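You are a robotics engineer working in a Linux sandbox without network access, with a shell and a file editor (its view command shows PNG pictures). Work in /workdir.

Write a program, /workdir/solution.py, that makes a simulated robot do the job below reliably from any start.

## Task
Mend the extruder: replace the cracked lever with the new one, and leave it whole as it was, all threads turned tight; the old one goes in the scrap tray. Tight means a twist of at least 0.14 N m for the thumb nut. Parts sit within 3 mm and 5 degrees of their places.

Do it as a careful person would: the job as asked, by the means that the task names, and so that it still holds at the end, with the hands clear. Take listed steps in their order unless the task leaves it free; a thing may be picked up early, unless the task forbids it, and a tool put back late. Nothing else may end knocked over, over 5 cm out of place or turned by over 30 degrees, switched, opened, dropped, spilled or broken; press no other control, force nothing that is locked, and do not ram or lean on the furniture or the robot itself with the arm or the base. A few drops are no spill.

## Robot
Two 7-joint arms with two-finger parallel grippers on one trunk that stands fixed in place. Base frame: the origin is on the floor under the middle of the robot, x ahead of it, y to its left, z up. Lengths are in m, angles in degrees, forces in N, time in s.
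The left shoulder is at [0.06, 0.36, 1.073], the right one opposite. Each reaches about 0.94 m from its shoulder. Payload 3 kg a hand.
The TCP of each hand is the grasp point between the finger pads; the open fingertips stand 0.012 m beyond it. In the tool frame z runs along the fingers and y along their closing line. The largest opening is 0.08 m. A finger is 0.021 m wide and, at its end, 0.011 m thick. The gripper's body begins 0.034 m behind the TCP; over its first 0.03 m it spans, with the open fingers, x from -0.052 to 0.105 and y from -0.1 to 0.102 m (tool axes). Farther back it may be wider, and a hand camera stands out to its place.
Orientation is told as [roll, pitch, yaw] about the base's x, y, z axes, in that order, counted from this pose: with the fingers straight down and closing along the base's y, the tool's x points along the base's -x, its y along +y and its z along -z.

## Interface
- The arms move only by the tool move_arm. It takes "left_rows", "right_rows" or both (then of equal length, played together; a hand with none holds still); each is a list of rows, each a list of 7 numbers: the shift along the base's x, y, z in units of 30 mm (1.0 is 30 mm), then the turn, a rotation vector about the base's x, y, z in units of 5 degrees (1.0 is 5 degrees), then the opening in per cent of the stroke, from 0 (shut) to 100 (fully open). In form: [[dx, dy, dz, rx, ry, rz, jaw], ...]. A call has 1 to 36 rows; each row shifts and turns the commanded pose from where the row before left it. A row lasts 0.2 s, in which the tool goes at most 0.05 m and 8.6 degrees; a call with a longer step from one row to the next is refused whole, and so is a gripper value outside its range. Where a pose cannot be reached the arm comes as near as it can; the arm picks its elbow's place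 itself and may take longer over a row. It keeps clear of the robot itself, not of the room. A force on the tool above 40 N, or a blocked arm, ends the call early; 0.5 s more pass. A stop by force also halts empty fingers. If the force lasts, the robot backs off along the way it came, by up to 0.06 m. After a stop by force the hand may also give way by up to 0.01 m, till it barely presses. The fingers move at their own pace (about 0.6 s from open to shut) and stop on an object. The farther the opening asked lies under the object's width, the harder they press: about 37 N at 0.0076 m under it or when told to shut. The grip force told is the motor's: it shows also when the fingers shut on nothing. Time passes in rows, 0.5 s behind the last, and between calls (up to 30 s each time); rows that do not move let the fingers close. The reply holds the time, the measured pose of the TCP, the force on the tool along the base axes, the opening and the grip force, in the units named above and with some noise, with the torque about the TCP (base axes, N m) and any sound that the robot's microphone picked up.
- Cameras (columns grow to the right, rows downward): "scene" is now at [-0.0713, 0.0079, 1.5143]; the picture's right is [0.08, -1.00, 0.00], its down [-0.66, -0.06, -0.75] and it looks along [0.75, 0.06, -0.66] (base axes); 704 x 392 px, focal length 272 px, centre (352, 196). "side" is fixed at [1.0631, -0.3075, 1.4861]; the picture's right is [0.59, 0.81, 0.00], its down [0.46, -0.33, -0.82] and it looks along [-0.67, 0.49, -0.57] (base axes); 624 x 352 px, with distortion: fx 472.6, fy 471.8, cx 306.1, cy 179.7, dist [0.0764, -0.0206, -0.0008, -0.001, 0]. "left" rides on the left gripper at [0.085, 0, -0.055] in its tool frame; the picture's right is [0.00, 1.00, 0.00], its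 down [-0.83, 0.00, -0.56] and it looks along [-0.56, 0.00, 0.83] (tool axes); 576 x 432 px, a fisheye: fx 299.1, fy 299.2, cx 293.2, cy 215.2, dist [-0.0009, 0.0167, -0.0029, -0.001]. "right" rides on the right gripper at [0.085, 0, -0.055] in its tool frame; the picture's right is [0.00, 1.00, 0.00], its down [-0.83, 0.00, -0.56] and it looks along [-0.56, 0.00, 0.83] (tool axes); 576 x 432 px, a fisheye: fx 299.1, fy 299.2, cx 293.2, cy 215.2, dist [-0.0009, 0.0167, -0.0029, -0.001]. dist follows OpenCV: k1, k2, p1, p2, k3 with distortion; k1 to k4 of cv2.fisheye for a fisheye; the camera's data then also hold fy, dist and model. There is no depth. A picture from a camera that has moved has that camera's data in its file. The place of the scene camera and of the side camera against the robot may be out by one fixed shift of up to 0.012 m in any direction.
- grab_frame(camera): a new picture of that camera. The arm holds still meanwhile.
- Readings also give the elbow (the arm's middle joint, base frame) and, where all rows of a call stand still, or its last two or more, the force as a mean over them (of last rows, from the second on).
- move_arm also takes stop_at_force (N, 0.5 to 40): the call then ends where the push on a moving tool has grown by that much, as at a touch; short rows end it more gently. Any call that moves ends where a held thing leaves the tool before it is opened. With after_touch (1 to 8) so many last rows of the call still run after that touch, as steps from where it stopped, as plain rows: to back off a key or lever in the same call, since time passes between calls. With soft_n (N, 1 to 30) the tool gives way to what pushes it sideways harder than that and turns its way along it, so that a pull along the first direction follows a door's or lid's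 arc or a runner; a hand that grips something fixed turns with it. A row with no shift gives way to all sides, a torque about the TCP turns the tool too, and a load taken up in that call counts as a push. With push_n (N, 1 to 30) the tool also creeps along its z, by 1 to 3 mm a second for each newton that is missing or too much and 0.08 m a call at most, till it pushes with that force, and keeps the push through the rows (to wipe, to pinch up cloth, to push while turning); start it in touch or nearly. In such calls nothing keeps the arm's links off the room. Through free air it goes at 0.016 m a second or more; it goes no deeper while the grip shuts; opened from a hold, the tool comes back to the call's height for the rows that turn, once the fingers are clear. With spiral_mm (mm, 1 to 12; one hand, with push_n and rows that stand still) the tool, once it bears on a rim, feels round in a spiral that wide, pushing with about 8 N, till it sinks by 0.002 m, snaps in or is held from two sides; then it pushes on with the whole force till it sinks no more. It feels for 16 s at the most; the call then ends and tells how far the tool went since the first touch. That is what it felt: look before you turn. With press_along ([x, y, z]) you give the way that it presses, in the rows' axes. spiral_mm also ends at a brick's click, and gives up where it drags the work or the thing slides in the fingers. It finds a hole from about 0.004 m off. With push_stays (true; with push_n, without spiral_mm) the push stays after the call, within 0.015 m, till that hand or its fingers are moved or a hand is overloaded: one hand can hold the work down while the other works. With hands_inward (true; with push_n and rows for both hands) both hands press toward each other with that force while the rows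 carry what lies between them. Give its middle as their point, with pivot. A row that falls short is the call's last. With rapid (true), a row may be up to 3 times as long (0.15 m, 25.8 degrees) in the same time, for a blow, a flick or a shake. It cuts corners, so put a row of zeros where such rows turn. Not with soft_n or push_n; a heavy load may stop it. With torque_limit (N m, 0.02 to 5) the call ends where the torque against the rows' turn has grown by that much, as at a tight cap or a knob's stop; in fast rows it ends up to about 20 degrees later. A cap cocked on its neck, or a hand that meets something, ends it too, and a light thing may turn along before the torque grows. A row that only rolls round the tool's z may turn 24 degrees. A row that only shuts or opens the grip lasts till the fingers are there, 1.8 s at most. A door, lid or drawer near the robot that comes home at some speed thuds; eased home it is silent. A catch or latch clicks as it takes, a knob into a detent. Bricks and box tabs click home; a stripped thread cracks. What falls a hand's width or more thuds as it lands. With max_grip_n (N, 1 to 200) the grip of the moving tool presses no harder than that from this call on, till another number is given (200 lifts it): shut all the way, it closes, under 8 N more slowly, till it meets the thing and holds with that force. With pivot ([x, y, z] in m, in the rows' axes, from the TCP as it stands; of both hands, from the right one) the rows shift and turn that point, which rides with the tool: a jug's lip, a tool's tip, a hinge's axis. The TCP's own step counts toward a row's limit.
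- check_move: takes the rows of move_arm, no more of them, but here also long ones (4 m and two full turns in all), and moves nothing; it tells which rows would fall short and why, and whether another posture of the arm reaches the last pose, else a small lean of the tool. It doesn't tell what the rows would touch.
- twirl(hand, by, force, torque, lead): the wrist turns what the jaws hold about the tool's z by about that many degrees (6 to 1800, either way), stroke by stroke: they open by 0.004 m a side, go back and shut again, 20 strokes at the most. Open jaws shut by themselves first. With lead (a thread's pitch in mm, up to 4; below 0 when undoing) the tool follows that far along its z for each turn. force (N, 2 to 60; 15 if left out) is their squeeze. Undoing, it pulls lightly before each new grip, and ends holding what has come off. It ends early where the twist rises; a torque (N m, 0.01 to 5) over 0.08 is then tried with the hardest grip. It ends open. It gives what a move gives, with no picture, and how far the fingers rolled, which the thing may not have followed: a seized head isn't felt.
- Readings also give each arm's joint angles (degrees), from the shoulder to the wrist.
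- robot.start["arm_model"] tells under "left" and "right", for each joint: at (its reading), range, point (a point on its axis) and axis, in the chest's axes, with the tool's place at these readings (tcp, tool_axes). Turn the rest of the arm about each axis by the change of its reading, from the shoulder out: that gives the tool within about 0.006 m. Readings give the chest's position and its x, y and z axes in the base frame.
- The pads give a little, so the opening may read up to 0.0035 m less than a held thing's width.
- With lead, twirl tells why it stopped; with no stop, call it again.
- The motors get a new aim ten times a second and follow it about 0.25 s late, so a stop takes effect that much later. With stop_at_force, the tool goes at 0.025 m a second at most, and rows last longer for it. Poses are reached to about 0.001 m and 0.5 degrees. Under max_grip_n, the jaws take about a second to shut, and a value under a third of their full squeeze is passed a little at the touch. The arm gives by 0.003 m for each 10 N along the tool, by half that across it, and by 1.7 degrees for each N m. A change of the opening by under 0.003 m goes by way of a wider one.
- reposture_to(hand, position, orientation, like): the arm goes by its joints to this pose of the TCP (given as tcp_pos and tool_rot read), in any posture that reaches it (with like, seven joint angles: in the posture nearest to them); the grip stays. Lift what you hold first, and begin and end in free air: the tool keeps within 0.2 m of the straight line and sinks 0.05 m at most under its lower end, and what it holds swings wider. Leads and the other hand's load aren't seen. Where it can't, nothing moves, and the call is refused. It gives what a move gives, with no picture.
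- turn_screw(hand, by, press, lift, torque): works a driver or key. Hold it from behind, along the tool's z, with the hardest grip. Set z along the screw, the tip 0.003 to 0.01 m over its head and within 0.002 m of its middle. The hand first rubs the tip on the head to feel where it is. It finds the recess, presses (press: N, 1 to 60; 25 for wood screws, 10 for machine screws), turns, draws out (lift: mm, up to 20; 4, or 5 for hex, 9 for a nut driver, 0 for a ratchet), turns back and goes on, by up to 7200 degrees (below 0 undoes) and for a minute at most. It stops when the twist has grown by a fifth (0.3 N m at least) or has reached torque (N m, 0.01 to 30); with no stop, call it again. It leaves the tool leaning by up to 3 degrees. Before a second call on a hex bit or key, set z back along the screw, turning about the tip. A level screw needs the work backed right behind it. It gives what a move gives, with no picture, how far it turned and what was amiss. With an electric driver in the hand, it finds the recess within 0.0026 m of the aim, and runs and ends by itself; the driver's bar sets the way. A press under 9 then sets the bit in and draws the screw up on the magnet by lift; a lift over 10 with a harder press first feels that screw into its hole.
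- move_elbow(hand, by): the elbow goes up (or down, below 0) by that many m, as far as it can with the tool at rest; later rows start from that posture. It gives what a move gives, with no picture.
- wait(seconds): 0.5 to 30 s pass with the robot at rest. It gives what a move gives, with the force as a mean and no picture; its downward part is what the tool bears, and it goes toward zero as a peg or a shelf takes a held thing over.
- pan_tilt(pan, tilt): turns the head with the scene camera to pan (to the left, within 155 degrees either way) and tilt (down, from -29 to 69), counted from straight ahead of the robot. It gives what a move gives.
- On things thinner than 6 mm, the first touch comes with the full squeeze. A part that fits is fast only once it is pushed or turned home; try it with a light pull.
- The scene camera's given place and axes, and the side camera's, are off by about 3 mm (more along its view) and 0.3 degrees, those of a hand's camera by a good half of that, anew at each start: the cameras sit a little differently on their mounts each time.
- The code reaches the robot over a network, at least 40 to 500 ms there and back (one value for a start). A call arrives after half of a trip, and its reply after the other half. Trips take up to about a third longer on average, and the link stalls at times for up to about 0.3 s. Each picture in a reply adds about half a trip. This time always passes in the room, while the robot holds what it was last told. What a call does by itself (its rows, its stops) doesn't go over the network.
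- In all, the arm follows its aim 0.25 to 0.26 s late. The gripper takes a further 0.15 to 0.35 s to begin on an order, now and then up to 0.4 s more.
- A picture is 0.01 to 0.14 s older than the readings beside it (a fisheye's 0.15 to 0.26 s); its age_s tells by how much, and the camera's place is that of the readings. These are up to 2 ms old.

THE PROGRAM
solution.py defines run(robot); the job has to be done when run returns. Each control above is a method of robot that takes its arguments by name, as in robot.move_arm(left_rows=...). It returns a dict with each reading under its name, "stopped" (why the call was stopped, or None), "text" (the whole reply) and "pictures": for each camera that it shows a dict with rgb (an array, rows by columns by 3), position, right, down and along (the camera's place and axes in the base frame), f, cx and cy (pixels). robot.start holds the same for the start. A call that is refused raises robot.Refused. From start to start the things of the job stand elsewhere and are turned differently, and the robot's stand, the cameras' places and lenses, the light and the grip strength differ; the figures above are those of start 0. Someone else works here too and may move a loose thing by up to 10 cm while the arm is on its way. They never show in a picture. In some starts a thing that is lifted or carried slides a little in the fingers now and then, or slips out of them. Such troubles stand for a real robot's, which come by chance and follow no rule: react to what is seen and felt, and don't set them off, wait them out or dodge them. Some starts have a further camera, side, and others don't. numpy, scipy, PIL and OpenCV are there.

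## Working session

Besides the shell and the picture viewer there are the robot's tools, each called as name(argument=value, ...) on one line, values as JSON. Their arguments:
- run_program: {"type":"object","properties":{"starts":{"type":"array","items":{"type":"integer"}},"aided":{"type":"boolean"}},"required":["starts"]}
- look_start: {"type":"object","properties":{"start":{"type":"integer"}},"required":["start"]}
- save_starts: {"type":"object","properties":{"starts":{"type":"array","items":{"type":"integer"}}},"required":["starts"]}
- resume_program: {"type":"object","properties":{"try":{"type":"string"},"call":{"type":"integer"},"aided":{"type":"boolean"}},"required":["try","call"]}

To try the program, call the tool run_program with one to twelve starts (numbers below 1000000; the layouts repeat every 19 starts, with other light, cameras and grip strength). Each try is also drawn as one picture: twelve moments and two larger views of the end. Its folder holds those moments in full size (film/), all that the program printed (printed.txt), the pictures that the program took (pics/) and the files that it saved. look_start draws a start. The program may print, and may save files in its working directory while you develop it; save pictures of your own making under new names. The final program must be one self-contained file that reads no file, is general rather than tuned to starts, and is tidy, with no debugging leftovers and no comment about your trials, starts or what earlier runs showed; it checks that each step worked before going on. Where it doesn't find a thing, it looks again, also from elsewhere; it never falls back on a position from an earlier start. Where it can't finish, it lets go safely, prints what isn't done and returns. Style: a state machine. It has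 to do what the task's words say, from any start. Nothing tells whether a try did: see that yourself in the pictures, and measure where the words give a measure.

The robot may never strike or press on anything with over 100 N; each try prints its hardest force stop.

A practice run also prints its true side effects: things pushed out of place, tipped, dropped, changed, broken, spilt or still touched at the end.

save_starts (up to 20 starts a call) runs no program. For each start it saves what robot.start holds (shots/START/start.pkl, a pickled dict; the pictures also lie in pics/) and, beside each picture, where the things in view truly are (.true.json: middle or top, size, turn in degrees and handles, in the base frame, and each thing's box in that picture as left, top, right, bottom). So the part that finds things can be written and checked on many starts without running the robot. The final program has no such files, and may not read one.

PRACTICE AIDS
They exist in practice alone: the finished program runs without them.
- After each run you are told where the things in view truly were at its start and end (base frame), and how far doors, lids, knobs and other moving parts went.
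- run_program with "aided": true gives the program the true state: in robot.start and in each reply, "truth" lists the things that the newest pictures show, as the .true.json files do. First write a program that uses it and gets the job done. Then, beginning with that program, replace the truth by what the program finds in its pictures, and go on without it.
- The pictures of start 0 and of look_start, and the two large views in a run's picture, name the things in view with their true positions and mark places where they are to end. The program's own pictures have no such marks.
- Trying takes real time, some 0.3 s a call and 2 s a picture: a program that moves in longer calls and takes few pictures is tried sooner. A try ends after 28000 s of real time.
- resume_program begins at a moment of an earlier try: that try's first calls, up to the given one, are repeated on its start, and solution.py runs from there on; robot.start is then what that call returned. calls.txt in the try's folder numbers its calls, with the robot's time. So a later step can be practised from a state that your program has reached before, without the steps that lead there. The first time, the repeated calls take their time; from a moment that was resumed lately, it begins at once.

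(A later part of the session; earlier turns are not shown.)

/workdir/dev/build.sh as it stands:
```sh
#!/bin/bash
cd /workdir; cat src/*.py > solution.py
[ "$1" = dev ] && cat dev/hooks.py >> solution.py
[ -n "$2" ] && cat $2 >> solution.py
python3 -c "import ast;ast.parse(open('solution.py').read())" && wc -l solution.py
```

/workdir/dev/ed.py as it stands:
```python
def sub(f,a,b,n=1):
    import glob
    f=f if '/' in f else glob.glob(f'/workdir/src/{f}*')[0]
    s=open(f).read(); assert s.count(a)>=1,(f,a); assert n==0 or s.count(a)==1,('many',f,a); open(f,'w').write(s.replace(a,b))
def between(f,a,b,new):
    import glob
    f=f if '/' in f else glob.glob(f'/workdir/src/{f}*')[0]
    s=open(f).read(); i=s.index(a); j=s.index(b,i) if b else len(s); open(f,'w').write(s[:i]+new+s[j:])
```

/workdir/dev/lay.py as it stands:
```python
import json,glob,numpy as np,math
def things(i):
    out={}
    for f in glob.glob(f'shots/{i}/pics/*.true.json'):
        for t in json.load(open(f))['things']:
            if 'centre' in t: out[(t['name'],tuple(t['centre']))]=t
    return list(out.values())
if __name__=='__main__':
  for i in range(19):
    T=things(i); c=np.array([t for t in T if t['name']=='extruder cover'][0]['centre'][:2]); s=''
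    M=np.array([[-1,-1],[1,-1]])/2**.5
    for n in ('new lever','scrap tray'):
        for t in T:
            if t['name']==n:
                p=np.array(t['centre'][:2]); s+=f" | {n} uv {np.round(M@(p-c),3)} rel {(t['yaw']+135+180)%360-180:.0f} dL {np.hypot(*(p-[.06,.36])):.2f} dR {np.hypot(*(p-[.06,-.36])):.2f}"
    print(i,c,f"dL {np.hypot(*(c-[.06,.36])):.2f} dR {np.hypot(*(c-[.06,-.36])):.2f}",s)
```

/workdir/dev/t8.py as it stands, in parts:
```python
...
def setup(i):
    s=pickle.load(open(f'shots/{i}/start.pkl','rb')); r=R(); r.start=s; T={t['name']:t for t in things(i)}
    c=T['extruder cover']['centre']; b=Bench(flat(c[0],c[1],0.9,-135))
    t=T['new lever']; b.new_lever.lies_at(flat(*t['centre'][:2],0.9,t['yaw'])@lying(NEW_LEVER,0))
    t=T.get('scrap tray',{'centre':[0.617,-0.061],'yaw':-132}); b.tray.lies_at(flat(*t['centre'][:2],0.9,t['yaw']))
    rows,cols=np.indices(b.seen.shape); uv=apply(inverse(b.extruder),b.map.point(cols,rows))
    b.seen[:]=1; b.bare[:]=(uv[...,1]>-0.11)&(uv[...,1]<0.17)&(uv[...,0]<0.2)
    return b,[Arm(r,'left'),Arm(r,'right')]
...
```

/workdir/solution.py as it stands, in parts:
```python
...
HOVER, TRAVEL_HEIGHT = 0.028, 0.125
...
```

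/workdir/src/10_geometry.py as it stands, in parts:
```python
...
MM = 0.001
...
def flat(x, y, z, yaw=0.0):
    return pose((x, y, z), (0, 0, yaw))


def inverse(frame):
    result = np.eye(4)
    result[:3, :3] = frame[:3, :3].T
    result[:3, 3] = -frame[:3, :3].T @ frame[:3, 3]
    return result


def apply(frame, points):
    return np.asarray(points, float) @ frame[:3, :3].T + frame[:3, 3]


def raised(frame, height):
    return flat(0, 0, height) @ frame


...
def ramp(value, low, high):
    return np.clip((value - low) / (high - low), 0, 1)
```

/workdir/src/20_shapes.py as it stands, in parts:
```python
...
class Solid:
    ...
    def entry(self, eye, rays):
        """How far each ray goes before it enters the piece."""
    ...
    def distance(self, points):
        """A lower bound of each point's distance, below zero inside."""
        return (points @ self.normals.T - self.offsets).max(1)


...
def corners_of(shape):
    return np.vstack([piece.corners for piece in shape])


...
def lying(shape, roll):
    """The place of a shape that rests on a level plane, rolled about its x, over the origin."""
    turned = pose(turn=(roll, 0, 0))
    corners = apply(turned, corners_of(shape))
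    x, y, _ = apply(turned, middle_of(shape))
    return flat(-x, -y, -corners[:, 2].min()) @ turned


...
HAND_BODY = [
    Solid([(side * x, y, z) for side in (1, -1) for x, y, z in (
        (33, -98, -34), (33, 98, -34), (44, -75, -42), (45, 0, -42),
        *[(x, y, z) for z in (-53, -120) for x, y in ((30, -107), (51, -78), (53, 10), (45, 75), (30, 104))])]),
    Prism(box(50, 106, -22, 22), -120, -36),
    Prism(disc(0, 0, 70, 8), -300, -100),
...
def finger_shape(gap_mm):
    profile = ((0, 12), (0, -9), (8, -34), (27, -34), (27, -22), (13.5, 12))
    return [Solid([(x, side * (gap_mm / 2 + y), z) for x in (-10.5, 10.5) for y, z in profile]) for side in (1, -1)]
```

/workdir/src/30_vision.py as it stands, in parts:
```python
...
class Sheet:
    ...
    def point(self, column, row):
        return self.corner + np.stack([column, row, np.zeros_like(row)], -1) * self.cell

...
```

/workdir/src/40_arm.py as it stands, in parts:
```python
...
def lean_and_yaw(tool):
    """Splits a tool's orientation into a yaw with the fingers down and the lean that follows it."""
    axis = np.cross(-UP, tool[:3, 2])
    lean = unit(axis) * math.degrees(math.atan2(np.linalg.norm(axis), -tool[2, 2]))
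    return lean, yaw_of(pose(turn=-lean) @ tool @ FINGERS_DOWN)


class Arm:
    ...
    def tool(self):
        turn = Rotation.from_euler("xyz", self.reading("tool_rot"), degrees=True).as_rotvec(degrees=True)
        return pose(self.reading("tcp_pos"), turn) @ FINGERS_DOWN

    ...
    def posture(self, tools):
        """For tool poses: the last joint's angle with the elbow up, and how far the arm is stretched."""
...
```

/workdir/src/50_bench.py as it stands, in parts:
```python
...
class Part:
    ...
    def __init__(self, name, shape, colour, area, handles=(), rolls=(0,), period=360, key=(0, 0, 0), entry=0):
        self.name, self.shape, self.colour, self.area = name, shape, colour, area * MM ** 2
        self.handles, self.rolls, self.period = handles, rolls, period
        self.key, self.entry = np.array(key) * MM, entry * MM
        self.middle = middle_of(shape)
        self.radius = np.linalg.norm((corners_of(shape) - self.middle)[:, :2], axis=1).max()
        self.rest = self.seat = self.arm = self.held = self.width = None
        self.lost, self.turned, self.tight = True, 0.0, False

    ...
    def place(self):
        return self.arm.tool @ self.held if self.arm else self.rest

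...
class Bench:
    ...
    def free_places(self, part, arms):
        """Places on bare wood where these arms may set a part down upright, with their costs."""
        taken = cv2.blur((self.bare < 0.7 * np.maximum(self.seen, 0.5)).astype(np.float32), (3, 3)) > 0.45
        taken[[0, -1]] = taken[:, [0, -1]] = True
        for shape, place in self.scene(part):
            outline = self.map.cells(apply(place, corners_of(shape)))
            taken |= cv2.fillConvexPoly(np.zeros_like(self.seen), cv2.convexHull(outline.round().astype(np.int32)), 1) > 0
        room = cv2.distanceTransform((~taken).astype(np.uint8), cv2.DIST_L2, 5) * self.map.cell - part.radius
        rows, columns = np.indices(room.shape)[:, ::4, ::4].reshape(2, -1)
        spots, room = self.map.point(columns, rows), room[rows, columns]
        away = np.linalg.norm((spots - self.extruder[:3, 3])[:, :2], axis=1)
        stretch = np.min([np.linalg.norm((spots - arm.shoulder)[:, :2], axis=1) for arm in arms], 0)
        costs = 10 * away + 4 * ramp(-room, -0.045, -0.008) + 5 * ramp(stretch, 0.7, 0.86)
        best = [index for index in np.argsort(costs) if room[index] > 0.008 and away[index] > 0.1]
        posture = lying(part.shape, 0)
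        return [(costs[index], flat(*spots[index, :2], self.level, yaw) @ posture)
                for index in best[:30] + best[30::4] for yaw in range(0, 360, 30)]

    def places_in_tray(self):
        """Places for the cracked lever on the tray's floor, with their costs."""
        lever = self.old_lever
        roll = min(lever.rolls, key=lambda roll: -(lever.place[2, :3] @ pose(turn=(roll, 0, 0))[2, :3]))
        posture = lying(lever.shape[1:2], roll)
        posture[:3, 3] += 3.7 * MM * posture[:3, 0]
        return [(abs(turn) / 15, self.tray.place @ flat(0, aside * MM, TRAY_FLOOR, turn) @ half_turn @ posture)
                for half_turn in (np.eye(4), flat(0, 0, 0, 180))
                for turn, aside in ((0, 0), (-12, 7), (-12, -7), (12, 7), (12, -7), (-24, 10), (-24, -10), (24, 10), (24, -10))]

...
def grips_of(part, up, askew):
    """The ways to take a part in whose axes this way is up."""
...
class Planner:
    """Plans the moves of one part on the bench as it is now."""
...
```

```bash
cd /workdir && cat > /tmp/a.py <<'EOF'
exec(open('dev/t8.py').read().split("if __name__")[0])
b,arms=setup(5)
for p in (*b.nuts,b.cover,b.old_lever): p.lost=True
P=Planner(b,b.new_lever,{a:0 for a in arms})
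part=b.new_lever
grips=grips_of(part,tuple(part.place[2,:3].round(2)),True)
out=[]
for a in arms:
    T=part.place@np.array([g.tool for g in grips]); w,r=a.posture(T); r2=a.posture(raised(T,HOVER))[1]
    for g,wi,ri,ri2 in zip(grips,w,r,r2):
        if ri<0.735: out.append((max(ri,ri2),a.side,wi,g))
out.sort(key=lambda e:e[0])
res=[]
for r,s,w,g in out:
    t=part.place@g.tool; pts=apply(inverse(t),P.solid)
    body=min(p.distance(pts).min() for p in HAND_BODY); fing=min(p.distance(pts).min() for p in finger_shape(round(g.opening/MM)))
    low=apply(t,corners_of(HAND_BODY))[:,2].min()-0.9
    sw=t@g.held; pts=apply(inverse(sw),P.solid); swc=min(p.distance(pts).min() for p in part.shape)
    own=apply(inverse(g.tool),corners_of(part.shape)); oc=min(f.distance(own).min() for f in finger_shape(round(g.opening/MM)))
    l,y=lean_and_yaw(g.tool)
    if body>-0.004 and low>0.004: print(f'{r:.3f} {s} wrist {w:.0f} cost {g.cost:.1f} at {(g.tool[:3,3]*1000).round()} lean {l.round()} yaw {y:.0f} body {body*1e3:.0f} low {low*1e3:.0f} fing {fing*1e3:.0f} swung {swc*1e3:.0f} own {oc*1e3:.0f}')
EOF
python3 /tmp/a.py | head -70
```

```text
0.680 left wrist -180 cost 9.8 at [ 9. -3. 21.] lean [ 9. 30. -0.] yaw 3 body -2 low 17 fing 36 swung 11 own 4
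0.681 left wrist 101 cost 13.7 at [ 56. -16.  24.] lean [41. 15. -0.] yaw -57 body 6 low 12 fing 7 swung 14 own 6
0.683 left wrist -181 cost 8.3 at [27. -6. 21.] lean [10. 22. -0.] yaw 2 body -4 low 23 fing 23 swung 11 own 6
0.694 left wrist 105 cost 13.1 at [ 54. -12.  24.] lean [34. 11. -0.] yaw -58 body -1 low 19 fing 5 swung 14 own 6
0.704 left wrist -180 cost 9.3 at [ 6. -3. 21.] lean [10. 22. -0.] yaw 2 body 8 low 23 fing 42 swung 11 own 4
0.704 left wrist -0 cost 9.8 at [ 6. -3. 21.] lean [10. 22. -0.] yaw -178 body -0 low 11 fing 42 swung 11 own 4
0.706 left wrist -181 cost 7.8 at [25. -6. 20.] lean [10. 15. -0.] yaw 1 body 4 low 27 fing 24 swung 11 own 6
0.706 left wrist -1 cost 8.3 at [25. -6. 20.] lean [10. 15. -0.] yaw -179 body 3 low 24 fing 24 swung 11 own 6
0.708 left wrist -173 cost 4.3 at [ 4.  0. 16.] lean [ 0. 22. -0.] yaw 0 body 4 low 35 fing 40 swung 12 own 4
0.709 left wrist -147 cost 8.7 at [41. -1. 19.] lean [ 5.  9. -0.] yaw 31 body 2 low 33 fing 20 swung -3 own 8
0.710 left wrist -135 cost 9.8 at [61. -2. 20.] lean [ 9.  4. -0.] yaw 45 body 0 low 36 fing 9 swung 3 own 7
0.710 left wrist -167 cost 9.3 at [ 6.  3. 21.] lean [-10.  22.   0.] yaw -2 body 1 low 23 fing 38 swung 12 own 4
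0.711 left wrist -164 cost 7.2 at [41. -2. 19.] lean [ 8.  9. -0.] yaw 16 body 2 low 32 fing 14 swung 3 own 8
0.714 left wrist -181 cost 5.7 at [41. -2. 19.] lean [10.  8. -0.] yaw 1 body -0 low 30 fing 7 swung 11 own 4
0.714 left wrist -1 cost 6.2 at [41. -2. 19.] lean [10.  8. -0.] yaw -179 body -1 low 30 fing 7 swung 11 own 4
0.714 left wrist -150 cost 8.3 at [61. -2. 19.] lean [10.  3. -0.] yaw 30 body -0 low 35 fing 6 swung 5 own 5
0.716 left wrist -120 cost 11.3 at [51. -2. 21.] lean [ 8.  5. -0.] yaw 60 body 1 low 38 fing 20 swung -3 own 6
0.719 left wrist -166 cost 6.8 at [60. -2. 18.] lean [10.  1. -0.] yaw 15 body -2 low 34 fing 4 swung 7 own 5
0.719 left wrist -135 cost 9.8 at [51. -2. 20.] lean [ 9.  4. -0.] yaw 45 body 5 low 36 fing 16 swung -1 own 5
0.722 left wrist -142 cost 3.7 at [40.  1. 14.] lean [-4.  7.  0.] yaw 30 body -3 low 43 fing 20 swung -2 own 7
0.724 left wrist -150 cost 8.3 at [51. -2. 19.] lean [10.  3. -0.] yaw 30 body 6 low 35 fing 10 swung 2 own 11
0.727 left wrist -181 cost 8.8 at [ 4. -2. 20.] lean [10. 15. -0.] yaw 1 body 18 low 27 fing 44 swung 11 own 5
0.727 left wrist -1 cost 9.3 at [ 4. -2. 20.] lean [10. 15. -0.] yaw -179 body 0 low 23 fing 44 swung 11 own 5
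0.729 left wrist -166 cost 6.8 at [50. -2. 18.] lean [10.  1. -0.] yaw 15 body 5 low 34 fing 5 swung 5 own 13
0.729 left wrist -153 cost 8.4 at [71. -3. 20.] lean [14. -4.  0.] yaw 29 body 4 low 31 fing 8 swung 9 own 10
0.731 left wrist -124 cost 11.7 at [50. -4. 22.] lean [15.  1. -0.] yaw 60 body 13 low 30 fing 19 swung -3 own 6
0.731 left wrist 56 cost 12.2 at [50. -4. 22.] lean [15.  1. -0.] yaw -120 body 2 low 34 fing 19 swung -3 own 6
0.731 left wrist -174 cost 3.8 at [ 2.  0. 15.] lean [ 0. 15. -0.] yaw 0 body 13 low 40 fing 42 swung 12 own 5
0.731 left wrist -138 cost 10.2 at [59. -4. 21.] lean [15. -2.  0.] yaw 44 body 11 low 31 fing 11 swung 3 own 8
0.732 left wrist -181 cost 7.4 at [23. -5. 19.] lean [10.  8. -0.] yaw 1 body 11 low 31 fing 24 swung 11 own 6
0.732 left wrist -1 cost 7.9 at [23. -5. 19.] lean [10.  8. -0.] yaw -179 body 3 low 31 fing 24 swung 11 own 6
0.732 left wrist -167 cost 7.5 at [76. -3. 19.] lean [12. -6.  0.] yaw 14 body -1 low 30 fing 5 swung 11 own 9
0.732 left wrist 13 cost 8.0 at [76. -3. 19.] lean [12. -6.  0.] yaw -166 body -1 low 30 fing 5 swung 11 own 9
0.734 left wrist -168 cost 8.8 at [ 4.  2. 20.] lean [-10.  15.   0.] yaw -1 body 10 low 27 fing 41 swung 12 own 5
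0.734 left wrist -181 cost 5.3 at [50. -2. 17.] lean [10. -0.  0.] yaw 0 body 1 low 34 fing 4 swung 11 own 12
0.734 left wrist -1 cost 5.8 at [50. -2. 17.] lean [10. -0.  0.] yaw 180 body 0 low 34 fing 4 swung 11 own 12
0.734 right wrist -127 cost 9.3 at [ 6.  3. 21.] lean [-10.  22.   0.] yaw -2 body 1 low 23 fing 38 swung 12 own 4
0.734 left wrist -175 cost 2.4 at [22. -3. 14.] lean [ 0.  8. -0.] yaw 0 body 2 low 43 fing 23 swung 12 own 5
0.735 left wrist -150 cost 8.3 at [40. -2. 19.] lean [10.  3. -0.] yaw 30 body 13 low 35 fing 20 swung -3 own 8
0.736 left wrist -160 cost 1.8 at [50.  0. 13.] lean [ 0. -0.  0.] yaw 15 body -4 low 47 fing 3 swung 6 own 13
0.736 left wrist -145 cost 3.3 at [50.  0. 13.] lean [ 0. -0.  0.] yaw 30 body -1 low 47 fing 10 swung 2 own 11
0.736 left wrist -130 cost 4.8 at [50.  0. 13.] lean [ 0. -0.  0.] yaw 45 body -3 low 47 fing 16 swung -1 own 5
0.736 left wrist -137 cost 8.7 at [40.  3. 20.] lean [-14.   4.   0.] yaw 29 body -3 low 31 fing 19 swung -3 own 8
0.737 left wrist -167 cost 6.9 at [71. -3. 19.] lean [12. -6.  0.] yaw 14 body 0 low 30 fing 6 swung 10 own 8
0.737 left wrist 13 cost 7.4 at [71. -3. 19.] lean [12. -6.  0.] yaw -166 body -0 low 30 fing 6 swung 10 own 8
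```

```bash
cd /workdir && cat > /tmp/e.py <<'EOF'
exec(open('dev/ed.py').read())
between('50','        room = cv2.distanceTransform','    def places_in_tray','''        clearance = cv2.distanceTransform((~taken).astype(np.uint8), cv2.DIST_L2, 5) * self.map.cell
        spots = self.map.point(*np.indices(taken.shape)[:, ::4, ::4].reshape(2, -1))
        away = np.linalg.norm((spots - self.extruder[:3, 3])[:, :2], axis=1)
        stretch = np.min([np.linalg.norm((spots - arm.shoulder)[:, :2], axis=1) for arm in arms], 0)
        places = []
        for yaw in range(0, 360, 30):
            posture = flat(0, 0, 0, yaw) @ lying(part.shape, 0)
            outline = apply(posture, np.vstack([piece.edges[0][::9] for piece in part.shape]))
            cells = self.map.cells(spots[:, None] + np.vstack([outline, outline / 2])).astype(np.float32)
            room = cv2.remap(clearance, cells[..., 0], cells[..., 1], cv2.INTER_LINEAR).min(1)
            costs = 10 * away + 4 * ramp(-room, -0.045, -0.012) + 5 * ramp(stretch, 0.7, 0.86)
            places += [(costs[index], flat(*spots[index, :2], self.level) @ posture)
                       for index in np.nonzero((room > 0.012) & (away > 0.08))[0]]
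        places.sort(key=lambda entry: entry[0])
        return places[:400] + places[400::5]

''')
sub('50','''        self.radius = np.linalg.norm((corners_of(shape) - self.middle)[:, :2], axis=1).max()
''','')
EOF
python3 /tmp/e.py && grep -n "radius" src/5* src/6* src/7*; python3 dev/t8.py 2>&1
```

```text
start 0
    thumb nut 1.8 left at [ 0.  0. 14.] lean [ 0. -0.  0.] yaw 0 -> [-119.  -45.] 45 0.9s
    thumb nut 2.8 left at [ 0.  0. 14.] lean [ 0. -0.  0.] yaw 0 -> [ 96. -57.] 135 2.0s
    cover 4.8 left at [ 0. 14. 20.] lean [ 0. -0.  0.] yaw 0 -> [-198.  -11.] 75 2.7s
    cracked lever 0.4 left at [72.  0. 13.] lean [ 0. -0.  0.] yaw 0 -> [97. 65.] 3 3.1s
    new lever 0.3 left at [72.  0. 13.] lean [ 0. -0.  0.] yaw 0 -> [-20.  15.] 0 3.6s
start 1
    thumb nut 1.6 left at [ 0.  0. 14.] lean [ 0. -0.  0.] yaw 0 -> [-119.  -45.] 45 0.7s
    thumb nut 2.3 left at [ 0.  0. 14.] lean [ 0. -0.  0.] yaw 0 -> [-119.   23.] 15 1.3s
    cover 3.9 left at [ 0. 14. 20.] lean [ 0. -0.  0.] yaw 0 -> [-209.  -23.] 75 1.9s
    cracked lever 0.7 left at [72.  0. 13.] lean [ 0. -0.  0.] yaw 0 -> [ 39. 128.] 7 2.1s
    new lever 0.6 left at [74.  0. 14.] lean [ 0.  8. -0.] yaw 0 -> [-20.  15.] 0 2.4s
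start 2
    thumb nut 1.6 right at [ 0.  0. 14.] lean [ 0. -0.  0.] yaw 0 -> [130. -45.] 165 0.4s
    thumb nut 1.8 right at [ 0.  0. 14.] lean [ 0. -0.  0.] yaw 0 -> [-28. 113.] -105 0.6s
    cover 6.2 right at [ 1. 14. 21.] lean [ 0.  8. -0.] yaw 180 -> [-130.   79.] -15 1.0s
    cracked lever 1.0 right at [74.  0. 14.] lean [ 0.  8. -0.] yaw 180 -> [ 61. 105.] -34 1.3s
    new lever 1.1 left at [71.  0. 14.] lean [ 0. -8.  0.] yaw 0 -> [-20.  15.] 0 1.6s
start 3
    thumb nut 1.4 left at [ 0.  0. 14.] lean [ 0. -0.  0.] yaw 0 -> [-119.  -45.] 45 0.3s
    thumb nut 1.7 left at [ 0.  0. 14.] lean [ 0. -0.  0.] yaw 0 -> [-119.   23.] 15 0.4s
    cover 3.1 left at [ 0. 14. 20.] lean [ 0. -0.  0.] yaw 0 -> [-209.  -23.] 75 0.9s
    cracked lever 0.3 left at [72.  0. 13.] lean [ 0. -0.  0.] yaw 0 -> [92. 39.] 35 1.2s
    new lever 0.2 left at [72.  0. 13.] lean [ 0. -0.  0.] yaw 0 -> [-20.  15.] 0 1.5s
start 4
    thumb nut 1.8 left at [ 0.  0. 14.] lean [ 0. -0.  0.] yaw 0 -> [-119.  -45.] 45 0.7s
    thumb nut 2.9 right at [ 0.  0. 14.] lean [ 0. -0.  0.] yaw 0 -> [-40. 102.] -105 0.8s
    cover 4.6 left at [ 0. 14. 20.] lean [ 0. -0.  0.] yaw 0 -> [-198.  -11.] 75 1.5s
    cracked lever 0.6 right at [72.  0. 13.] lean [ 0. -0.  0.] yaw 180 -> [ 43. 124.] -1 1.8s
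    new lever 3.9 left at [74.  1. 14.] lean [-4.  7.  0.] yaw 30 -> [-20.  15.] 0 2.6s
start 5
    thumb nut 2.5 left at [ 0.  0. 14.] lean [ 0. -0.  0.] yaw 0 -> [119. -57.] 105 3.3s
    thumb nut 3.5 left at [ 0.  0. 14.] lean [ 0. -0.  0.] yaw 0 -> [141.  11.] 45 3.8s
    cover 9.4 left at [ 3. 14. 22.] lean [ 0. 15. -0.] yaw 0 -> [-153.  -34.] -15 5.4s
    cracked lever 1.2 right at [72.  0. 13.] lean [ 0. -0.  0.] yaw 180 -> [ 43. 133.] -7 5.7s
    new lever NONE 6.9s
      via 12.5 left at [ 4.  0. 16.] lean [ 0. 22. -0.] yaw 0 -> [166. -35.] 165 10.3s
start 6
    thumb nut 1.9 right at [ 0.  0. 14.] lean [ 0. -0.  0.] yaw 0 -> [-51. 113.] -105 0.5s
    thumb nut 2.5 right at [ 0.  0. 14.] lean [ 0. -0.  0.] yaw 0 -> [-119.  -45.] 165 0.9s
    cover 3.8 left at [ 0. 14. 20.] lean [ 0. -0.  0.] yaw 0 -> [-198.  -11.] 75 1.7s
    cracked lever 0.6 right at [72.  0. 13.] lean [ 0. -0.  0.] yaw 180 -> [31. 83.] -3 2.1s
    new lever 0.5 left at [72.  0. 13.] lean [ 0. -0.  0.] yaw 0 -> [-20.  15.] 0 2.6s
start 7
    thumb nut 1.4 left at [ 0.  0. 14.] lean [ 0. -0.  0.] yaw 0 -> [-119.  -45.] 45 0.3s
    thumb nut 1.7 left at [ 0.  0. 14.] lean [ 0. -0.  0.] yaw 0 -> [-119.   23.] 15 0.6s
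    cover 3.3 left at [ 0. 14. 20.] lean [ 0. -0.  0.] yaw 0 -> [-209.  -23.] 75 0.9s
    cracked lever 0.2 left at [72.  0. 13.] lean [ 0. -0.  0.] yaw 0 -> [107.  44.] -54 1.2s
    new lever 0.5 left at [72.  0. 13.] lean [ 0. -0.  0.] yaw 0 -> [-20.  15.] 0 1.5s
start 8
    thumb nut 1.7 left at [ 0.  0. 14.] lean [ 0. -0.  0.] yaw 0 -> [119. -57.] 105 1.1s
    thumb nut 1.7 left at [ 0.  0. 14.] lean [ 0. -0.  0.] yaw 0 -> [-119.  -45.] 45 1.8s
    cover 4.8 left at [ 0. 14. 20.] lean [ 0. -0.  0.] yaw 0 -> [-198.  -11.] 75 2.4s
    cracked lever 0.4 left at [72.  0. 13.] lean [ 0. -0.  0.] yaw 0 -> [97. 66.] 3 2.7s
    new lever 6.5 left at [62.  2. 15.] lean [-11.  11.   0.] yaw 45 -> [-20.  15.] 0 6.7s
      via 5.3 right at [39.  0. 13.] lean [ 0. -0.  0.] yaw 0 -> [145.  -8.] -75 8.3s
start 9
    thumb nut 1.6 left at [ 0.  0. 14.] lean [ 0. -0.  0.] yaw 0 -> [-119.  -45.] 45 1.1s
    thumb nut 1.6 left at [ 0.  0. 14.] lean [ 0. -0.  0.] yaw 0 -> [119. -34.] 135 1.7s
    cover 3.7 left at [ 0. 14. 20.] lean [ 0. -0.  0.] yaw 0 -> [-198.  -11.] 75 2.2s
    cracked lever 0.5 left at [72.  0. 13.] lean [ 0. -0.  0.] yaw 0 -> [41. 97.] -8 2.7s
    new lever 9.3 left at [57. -5. 21.] lean [ 17. -11.   0.] yaw 29 -> [-20.  15.] 0 5.8s
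      via 7.7 left at [35. -1. 16.] lean [  6. -21.   0.] yaw 15 -> [152. -70.] 75 8.3s
start 10
    thumb nut 1.9 left at [ 0.  0. 14.] lean [ 0. -0.  0.] yaw 0 -> [119. -57.] 105 2.6s
    thumb nut 2.0 left at [ 0.  0. 14.] lean [ 0. -0.  0.] yaw 0 -> [141.  11.] 45 3.1s
    cover 8.7 left at [ 0. 14. 20.] lean [ 0. -0.  0.] yaw 0 -> [-198.  -57.] 165 4.9s
    cracked lever 1.1 right at [72.  0. 13.] lean [ 0. -0.  0.] yaw 180 -> [ 11. 100.] 7 5.5s
    new lever 1.2 left at [71.  0. 14.] lean [ 0. -8.  0.] yaw 0 -> [-20.  15.] 0 6.0s
start 11
    thumb nut 1.8 left at [ 0.  0. 14.] lean [ 0. -0.  0.] yaw 0 -> [-153.  -34.] 45 0.9s
    thumb nut 2.6 left at [ 0.  0. 14.] lean [ 0. -0.  0.] yaw 0 -> [ 74. 102.] 105 1.8s
    cover 3.6 left at [ 0. 14. 20.] lean [ 0. -0.  0.] yaw 0 -> [-232.  -23.] 75 2.2s
    cracked lever 0.2 left at [72.  0. 13.] lean [ 0. -0.  0.] yaw 0 -> [ 91. -10.] 38 2.7s
    new lever 4.2 left at [76.  1. 16.] lean [-6. 21.  0.] yaw 15 -> [-20.  15.] 0 3.7s
      via 8.1 left at [76.  1. 16.] lean [-6. 21.  0.] yaw 15 -> [-201.   85.] -45 12.2s
start 12
    thumb nut 1.5 left at [ 0.  0. 14.] lean [ 0. -0.  0.] yaw 0 -> [141. -34.] 15 0.9s
    thumb nut 1.1 right at [ 0.  0. 14.] lean [ 0. -0.  0.] yaw 0 -> [  6. 102.] -105 1.3s
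    cover 3.5 left at [ 0. 14. 20.] lean [ 0. -0.  0.] yaw 0 -> [-255.  -23.] 75 2.0s
    cracked lever 0.5 left at [72.  0. 13.] lean [ 0. -0.  0.] yaw 0 -> [ 90. 120.] -4 2.6s
    new lever 1.4 left at [72.  0. 13.] lean [ 0. -0.  0.] yaw 0 -> [-20.  15.] 0 3.2s
start 13
    thumb nut 1.9 left at [ 0.  0. 14.] lean [ 0. -0.  0.] yaw 0 -> [119. -57.] 105 2.2s
    thumb nut 2.9 left at [ 0.  0. 14.] lean [ 0. -0.  0.] yaw 0 -> [153.   0.] 15 2.8s
    cover 6.3 left at [ 0. 14. 20.] lean [ 0. -0.  0.] yaw 0 -> [-175.  -34.] 165 4.6s
    cracked lever 1.0 right at [72.  0. 13.] lean [ 0. -0.  0.] yaw 180 -> [94. 73.] 62 5.1s
    new lever 1.5 left at [75.  0. 15.] lean [ 0. 15. -0.] yaw 0 -> [-20.  15.] 0 6.0s
start 14
    thumb nut 1.5 left at [ 0.  0. 14.] lean [ 0. -0.  0.] yaw 0 -> [141.  11.] 45 1.1s
    thumb nut 1.6 left at [ 0.  0. 14.] lean [ 0. -0.  0.] yaw 0 -> [119. -57.] 105 1.4s
    cover 4.2 left at [ 0. 14. 20.] lean [ 0. -0.  0.] yaw 0 -> [-255.  -23.] 75 2.0s
    cracked lever 0.5 left at [72.  0. 13.] lean [ 0. -0.  0.] yaw 0 -> [ 55. 108.] 18 2.4s
    new lever 0.4 left at [72.  0. 13.] lean [ 0. -0.  0.] yaw 0 -> [-20.  15.] 0 2.8s
start 15
    thumb nut 1.4 left at [ 0.  0. 14.] lean [ 0. -0.  0.] yaw 0 -> [-119.  -45.] 45 0.3s
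    thumb nut 1.7 left at [ 0.  0. 14.] lean [ 0. -0.  0.] yaw 0 -> [-119.   23.] 15 0.6s
    cover 3.3 left at [ 0. 14. 20.] lean [ 0. -0.  0.] yaw 0 -> [-209.  -23.] 75 1.0s
    cracked lever 0.5 left at [72.  0. 13.] lean [ 0. -0.  0.] yaw 0 -> [109.  82.] 133 1.6s
    new lever 0.1 left at [72.  0. 13.] lean [ 0. -0.  0.] yaw 0 -> [-20.  15.] 0 2.1s
start 16
    thumb nut 2.3 left at [ 0.  0. 14.] lean [ 0. -0.  0.] yaw 0 -> [-107.  -57.] 45 0.6s
    thumb nut 3.0 left at [ 0.  0. 14.] lean [ 0. -0.  0.] yaw 0 -> [ 96. -57.] 135 1.3s
    cover 6.7 left at [ 0. 14. 20.] lean [ 0. -0.  0.] yaw 0 -> [-198.  -34.] 165 3.1s
    cracked lever 0.9 right at [72.  0. 13.] lean [ 0. -0.  0.] yaw 180 -> [ 99. 100.] 7 3.6s
    new lever 1.7 right at [72.  0. 13.] lean [ 0. -0.  0.] yaw 0 -> [-20.  15.] 0 4.3s
start 17
    thumb nut 1.8 left at [ 0.  0. 14.] lean [ 0. -0.  0.] yaw 0 -> [-119.  -45.] 45 1.0s
    thumb nut 1.9 right at [ 0.  0. 14.] lean [ 0. -0.  0.] yaw 0 -> [ -6. 113.] -105 1.4s
    cover 4.6 left at [ 0. 14. 20.] lean [ 0. -0.  0.] yaw 0 -> [-198.  -11.] 75 2.3s
    cracked lever 0.6 right at [72.  0. 13.] lean [ 0. -0.  0.] yaw 180 -> [84. 71.] 11 2.7s
    new lever 4.9 right at [80.  1. 15.] lean [-4. 14.  0.] yaw 15 -> [-20.  15.] 0 3.8s
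      via 5.3 right at [79.  0. 17.] lean [ 0. 30. -0.] yaw 0 -> [105. -17.] -45 5.7s
start 18
    thumb nut 1.3 left at [ 0.  0. 14.] lean [ 0. -0.  0.] yaw 0 -> [-119.    0.] 15 0.6s
    thumb nut 1.7 left at [ 0.  0. 14.] lean [ 0. -0.  0.] yaw 0 -> [-164.  -45.] 75 1.8s
    cover 2.7 left at [ 0. 14. 20.] lean [ 0. -0.  0.] yaw 0 -> [-187.   45.] 45 2.5s
    cracked lever 0.2 left at [72.  0. 13.] lean [ 0. -0.  0.] yaw 0 -> [ 45. 103.] 4 3.3s
    new lever 1.5 left at [68.  0. 16.] lean [  0. -22.   0.] yaw 0 -> [-20.  15.] 0 4.4s
```

```bash
cd /workdir && dev/build.sh dev && df -h /workdir | tail -1
```

```text
1697 solution.py
/dev/vda        252G  2.6G   79G   4% /
```

run_program(starts=[24,33,35,37,23,28,30,36,27,29,32,21], aided=true)

```text
start 24: the program ran to its end; ended at 709 s after 518 calls; force stops 0; side effects: none; picture: runs/015_start24/film.png
truly, at the start (base frame, m): new lever middle [0.832, 0.05, 0.906], turned 163.0 degrees; extruder cover middle [0.737, 0.013, 0.975], turned -135.0 degrees; thumb nut middle [0.747, 0.045, 0.979], turned -135.0 degrees; thumb nut middle [0.704, 0.003, 0.979], turned -135.0 degrees; cracked lever middle [0.733, -0.009, 0.96], turned -135.0 degrees; scrap tray top [0.769, -0.136, 0.904], turned -142.0 degrees; scrap tray middle [0.769, -0.136, 0.911], turned -142.0 degrees
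truly, at the end (base frame, m): new lever middle [0.832, 0.05, 0.906], turned 163.0 degrees; extruder cover middle [0.663, -0.097, 0.908], turned -120.0 degrees; drive gear middle [0.734, 0.016, 0.96], turned -135.0 degrees; thumb nut middle [0.613, -0.033, 0.906], turned -107.0 degrees; thumb nut middle [0.597, -0.097, 0.906], turned 162.0 degrees; cracked lever middle [0.63, 0.031, 0.906], turned -149.0 degrees; scrap tray top [0.769, -0.136, 0.904], turned -142.0 degrees
truly, parts that move: glass cleaner bottle trigger turns from 0 (shut) to 20 (open) degrees: -0 at the start, -0 to -0 on the way, -0 at the end
  fit recognise<sight<scrap_old_lever red q 0.42 at [ 768.98 -136.24  910.17] yaw 37.5 lean 0.1 moved [-0.22  5.18  0.04 -0.03  0.04 14.14]
Withdraw
   plan direct cracked lever 0.0s cost 4.9 right grip [72.46  0.55 12.36] lean [ 0.14  0.15 -0.  ] yaw -180 -> uv [ 62.57 -88.2    6.  ] -15
#506 691.6 R go<rise<travel n2 d[ 0.    0.   73.72] r0 | [ 743.8 -155.5 1024. ] [0.0, -0.5, 38.2] F[-0.3, -0.8, -0.8] T0.02 g9.7/43 j3 22 j7 -15
#507 693.5 R go<travel<hover n6 d[-142.23  167.41    0.72] r-8 | [ 601.8   11.  1025. ] [-0.1, 0.2, 30.7] F[1.2, -1.6, 0.6] T0.0 g9.7/43 j3 26 j7 11
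#508 695.3 R go<travel<hover n6 d[ -0.23   0.91 -87.91] r-0 | [601.7  12.6 937.3] [-0.3, -0.2, 30.2] F[-0.3, -0.1, -0.1] T0.02 g9.7/43 j3 24 j7 14
#510  R look<check_hold<hover
      TRUE cracked lever ((0.631, 0.031, 0.931), -150.0, 0)
   fit check_hold<hover<carry_out yellow q 0.80 at [630.3   31.73 930.94] yaw -150.6 lean 0.2 moved [ 0.13 -0.14  0.01  0.01  0.02 -0.01]
   fit check_hold<hover<carry_out yellow q 0.81 at [630.15  31.66 931.01] yaw -150.6 lean 0.2 moved [ 0.27 -0.13 -0.13  0.03  0.12 -0.02]
#511 698.7 R put<carry_out<set_aside n6 d[ -0.1   -0.6  -20.21] r1 | [601.8  11.9 916.3] [-0.3, -0.2, 30.2] F[-0.3, 0.0, -0.2] T0.02 g9.7/43 j3 23 j7 14
#512 700.5 R shift<put<carry_out n9 d[  0.   0. -10.] r0 | [601.4  12.6 912.8] [-0.3, -0.1, 30.2] F[0.6, 0.5, -1.2] T-0.01 g9.7/43 j3 23 j7 14 STOP stopped in row 6 (right hand): the force on the tool changed by as much as was asked; the commanded pose now l
      TRUE cracked lever ((0.63, 0.032, 0.906), -150.0, 0)
#513 701.9 R shift<set_fingers<let_go n1 d[0. 0. 0.] r0 | [601.4  12.1 912.6] [0.0, -0.3, 30.6] F[-0.07, -0.07, 0.2] T0.02 g16.7/0 j3 23 j7 14
#514 703.3 R shift<let_go<put n4 d[ 0.  0. 28.] r0 | [601.8  12.2 940.3] [0.0, -0.3, 30.6] F[-0.5, 1.1, -0.4] T-0.03 g16.7/0 j3 24 j7 13
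#516  R look<put<carry_out
      TRUE cracked lever ((0.63, 0.031, 0.906), -149.0, 0)
   fit recognise<sight<put yellow q 0.84 at [629.98  32.27 905.72] yaw -149.3 lean 0.0 moved [ 0.13  0.46 -0.   -0.   -0.02  0.71]
#517 706.0 R go<rise<withdraw n3 d[ 0.    0.   84.62] r0 | [ 600.9   11.3 1025.3] [0.0, -0.4, 30.6] F[-0.4, -0.7, -0.4] T-0.01 g16.7/0 j3 26 j7 11
#518 709.2 R go<park<withdraw n13 d[-210.83 -411.29  227.6 ] r-31 | [ 390.9 -399.3 1252.3] [0.1, 0.0, -0.2] F[-0.8, -0.1, 1.1] T-0.01 g16.7/0 j3 0 j7 -7
Done
Not done: put the cracked lever in the scrap tray; fit the new lever; refit the cover; tighten the thumb nuts; inspect the work
.

start 33: the program ran to its end; ended at 734 s after 518 calls; force stops 1, the hardest at 40 N; side effects: none; picture: runs/015_start33/film.png
truly, at the start (base frame, m): new lever middle [0.67, 0.124, 0.906], turned 31.0 degrees; extruder cover middle [0.595, 0.013, 0.975], turned -135.0 degrees; thumb nut middle [0.605, 0.045, 0.979], turned -135.0 degrees; thumb nut middle [0.563, 0.003, 0.979], turned -135.0 degrees; cracked lever middle [0.592, -0.009, 0.96], turned -135.0 degrees; scrap tray top [0.614, -0.138, 0.904], turned -117.0 degrees; glass cleaner bottle trigger middle [0.807, -0.452, 1.08], turned to -0.0 degrees (shut 0.0, open 20.0); glass cleaner bottle middle [0.82, -0.424, 1.012], turned 65.0 degrees; cleaning cloth middle [0.725, -0.261, 0.901]; scrap tray middle [0.614, -0.138, 0.911], turned -117.0 degrees; wing nut middle [0.943, -0.507, 1.117], turned -128.0 degrees; printed cube middle [0.76, -0.102, 0.91], turned 13.0 degrees; printed cube middle [0.803, -0.145, 0.91], turned 50.0 degrees; printed knob middle [0.866, -0.194, 0.913], turned 87.0 degrees; printed block middle [0.884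, -0.318, 0.917], turned -135.0 degrees; wing nut middle [0.941, -0.553, 1.117], turned -144.0 degrees
truly, at the end (base frame, m): new lever middle [0.592, -0.009, 0.96], turned -135.0 degrees; extruder cover middle [0.596, 0.013, 0.975], turned -135.0 degrees; drive gear middle [0.593, 0.016, 0.96], turned -135.0 degrees; thumb nut middle [0.605, 0.045, 0.979], turned -65.0 degrees; thumb nut middle [0.563, 0.003, 0.979], turned -73.0 degrees; cracked lever middle [0.613, -0.132, 0.91], turned -117.0 degrees; scrap tray top [0.614, -0.138, 0.904], turned -117.0 degrees
truly, parts that move: glass cleaner bottle trigger turns from 0 (shut) to 20 (open) degrees: -0 at the start, -0 to -0 on the way, -0 at the end
62.5   2.8 988.3] [0.0, -0.5, -134.2] F[0.2, 2.9, -0.4] T0.11 g19.1/43 j3 28 j7 -92
#501 707.9 L roll<twist_home<tighten n1 d[ 0. -0.  0.] r-7 | [562.4   2.7 988.3] [0.0, -0.6, -140.7] F[-0.8, 2.9, 1.4] T0.33 g19.1/43 j3 30 j7 -98
#502 708.7 L roll<twist_home<tighten n1 d[ 0. -0.  0.] r-7 | [562.2   2.6 988.3] [0.0, -0.4, -147.6] F[-1.4, 4.0, 2.7] T0.23 g19.2/44 j3 30 j7 -105
#503 711.0 L shift<set_fingers<tighten n1 d[0. 0. 0.] r0 | [562.6   2.7 987.1] [0.0, -0.4, -148.1] F[-0.19, 0.83, 0.21] T0.0 g25.2/0 j3 30 j7 -105
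#504 712.4 L shift<tighten<fit_nuts n4 d[ 0.  0. 28.] r0 | [ 562.7    1.9 1015.2] [0.0, -0.4, -148.1] F[0.6, -0.3, 0.0] T0.0 g25.2/0 j3 31 j7 -106
Inspect the work
#505 713.7 L go<rise<travel n1 d[ 0.    0.   10.46] r0 | [ 562.7    2.1 1026.1] [0.1, -0.4, -148.2] F[0.1, 0.4, 0.2] T-0.03 g79.9/0 j3 31 j7 -107
#506 715.9 L go<travel<view n4 d[  25.55 -155.46   15.23] r-2 | [ 584.6 -154.  1043.9] [0.1, 0.1, -150.1] F[-0.3, -0.4, -0.8] T-0.02 g79.9/0 j3 30 j7 -97
#508  L look<view<view_by_any_arm
      TRUE thumb nut ((0.563, 0.003, 0.979), -73.0, 0)
   fit recognise<sight<inspect red q 0.94 at [ 613.67 -138.2   911.36] yaw 63.0 lean 0.3 moved [-0.56  0.16  0.03 -0.13 -0.01  0.16]
#509 719.0 L go<travel<view n2 d[ 5.89 -3.58 -2.84] r10 | [ 592.  -157.  1040.6] [0.1, 0.0, -139.9] F[0.7, 0.4, -1.1] T-0.03 g79.9/0 j3 28 j7 -87
#511  L look<view<view_by_any_arm
   fit recognise<sight<inspect yellow q 0.78 at [ 612.15 -132.08  910.91] yaw -117.4 lean 0.0 moved [-0.23  0.36 -0.03  0.03  0.08  0.22]
#512 722.9 L go<travel<view n5 d[-13.91 159.65  -9.94] r-10 | [ 579.6   -0.5 1029.3] [0.1, 0.0, -149.8] F[-0.3, -0.1, -0.4] T0.01 g79.9/0 j3 31 j7 -108
#514  L look<view<view_by_any_arm
#515 728.8 L go<travel<view n16 d[34.51  6.31  1.36] r130 | [ 615.5    9.2 1030.8] [-0.3, -0.1, -20.3] F[0.4, -0.8, -0.2] T0.0 g79.9/0 j3 13 j7 15
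#517  L look<view<view_by_any_arm
   fit confirm_seated<inspect<run green q 0.97 at [596.05  12.54 976.14] yaw -134.9 lean 0.2 moved [ 0.64 -0.11  0.08 -0.14  0.05  0.2 ]
   fit confirm_seated<inspect<run grey q 0.84 at [605.14  45.35 979.73] yaw -138.4 lean 0.2 moved [-0.23  0.19  0.07 -0.17 -0.05  0.38]
   fit confirm_seated<inspect<run grey q 0.79 at [562.85   3.03 979.83] yaw -147.4 lean 0.4 moved [-0.02  0.22  0.17 -0.05 -0.39  0.16]
Withdraw
#518 734.3 L go<park<withdraw n13 d[-225.57  390.81  222.3 ] r20 | [ 392.   399.2 1251.7] [0.1, -0.2, -0.2] F[0.0, -0.2, -0.5] T-0.02 g79.9/0 j3 -6 j7 -2
Done
The extruder is mended.
.

start 35: the program ran to its end; ended at 624 s after 398 calls; force stops 0; side effects: none; picture: runs/015_start35/film.png
truly, at the start (base frame, m): new lever middle [0.567, -0.073, 0.906], turned 95.0 degrees; extruder cover middle [0.701, 0.048, 0.975], turned -135.0 degrees; thumb nut middle [0.711, 0.081, 0.979], turned -135.0 degrees; thumb nut middle [0.669, 0.038, 0.979], turned -135.0 degrees; cracked lever middle [0.698, 0.026, 0.96], turned -135.0 degrees; scrap tray top [0.677, -0.123, 0.904], turned -128.0 degrees; scrap tray middle [0.677, -0.123, 0.911], turned -128.0 degrees; glass cleaner bottle trigger middle [0.913, -0.417, 1.08], turned to -0.0 degrees (shut 0.0, open 20.0); cleaning cloth middle [0.831, -0.226, 0.901]; glass cleaner bottle middle [0.926, -0.389, 1.012], turned 65.0 degrees; printed cube middle [0.866, -0.067, 0.91], turned 13.0 degrees
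truly, at the end (base frame, m): new lever middle [0.698, 0.026, 0.96], turned -135.0 degrees; extruder cover middle [0.701, 0.049, 0.975], turned -135.0 degrees; drive gear middle [0.699, 0.051, 0.96], turned -135.0 degrees; thumb nut middle [0.711, 0.081, 0.979], turned -132.0 degrees; thumb nut middle [0.669, 0.038, 0.979], turned -67.0 degrees; cracked lever middle [0.677, -0.12, 0.91], turned -128.0 degrees; scrap tray top [0.677, -0.123, 0.904], turned -128.0 degrees
truly, parts that move: glass cleaner bottle trigger turns from 0 (shut) to 20 (open) degrees: -0 at the start, -0 to -0 on the way, -0 at the end
7 | [668.8  38.2 987.6] [-0.1, -0.2, -127.8] F[1.2, -3.1, 0.0] T0.14 g19.1/43 j3 25 j7 -92
#381 600.7 L roll<twist_home<tighten n1 d[0. 0. 0.] r-7 | [668.8  38.3 987.6] [0.0, -0.1, -134.8] F[0.5, -0.7, -0.3] T0.25 g19.1/43 j3 26 j7 -98
#382 601.5 L roll<twist_home<tighten n1 d[0. 0. 0.] r-7 | [668.9  38.4 987.6] [0.0, -0.1, -141.7] F[1.2, -1.8, 1.3] T0.28 g19.1/43 j3 28 j7 -105
#383 602.8 L shift<set_fingers<tighten n1 d[0. 0. 0.] r0 | [668.9  38.4 987.6] [0.0, -0.1, -142.3] F[-0.14, -0.07, 0.29] T0.02 g25.1/0 j3 28 j7 -105
#384 604.2 L shift<tighten<fit_nuts n4 d[ 0.  0. 28.] r0 | [ 667.8   38.4 1014.8] [0.0, -0.1, -142.3] F[0.4, 0.4, -0.8] T-0.03 g25.1/0 j3 28 j7 -106
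Inspect the work
#385 605.6 L go<rise<travel n1 d[ 0.    0.   10.33] r0 | [ 667.7   37.2 1025.4] [0.0, -0.1, -142.3] F[0.6, -0.4, -0.4] T0.05 g79.5/0 j3 28 j7 -106
#386 607.4 L go<travel<view n6 d[ -20.05 -155.15   15.08] r-48 | [ 648.3 -116.4 1040.5] [-0.2, -0.2, 170.2] F[0.7, 0.3, -0.8] T0.0 g79.5/0 j3 34 j7 -141
#388  L look<view<view_by_any_arm
      TRUE thumb nut ((0.669, 0.038, 0.979), -67.0, 0)
   fit recognise<sight<inspect red q 0.92 at [ 676.97 -123.19  910.64] yaw 52.1 lean 0.1 moved [-0.22 -0.04  0.15 -0.    0.04  0.17]
#389 609.8 L go<travel<view n1 d[-0.37 -0.68  0.14] r-0 | [ 647.4 -117.4 1040.6] [-0.2, 0.3, 169.9] F[0.5, 0.0, 0.8] T-0.01 g79.5/0 j3 34 j7 -141
#391  L look<view<view_by_any_arm
   fit recognise<sight<inspect yellow q 0.67 at [ 677.05 -119.45  910.1 ] yaw -128.2 lean 0.0 moved [-0.04  0.35 -0.05  0.02  0.    0.05]
#392 612.9 L go<travel<view n5 d[ 36.38 155.77 -10.57] r40 | [ 684.7   38.5 1032.4] [0.3, 0.0, -149.8] F[0.7, -0.7, -0.7] T-0.03 g79.5/0 j3 29 j7 -114
#394  L look<view<view_by_any_arm
#395 618.2 L go<travel<view n16 d[35.    2.63 -2.97] r130 | [ 720.9   41.4 1027.4] [0.2, -0.1, -20.1] F[0.2, -0.5, -0.1] T0.0 g79.5/0 j3 8 j7 8
#397  L look<view<view_by_any_arm
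   fit confirm_seated<inspect<run green q 0.97 at [701.4   48.67 975.2 ] yaw -135.4 lean 0.1 moved [ 0.1   0.3  -0.33 -0.    0.12 -0.34]
   fit confirm_seated<inspect<run grey q 0.86 at [711.21  80.95 978.97] yaw -133.4 lean 0.4 moved [-0.04  0.07 -0.16 -0.34  0.11  0.48]
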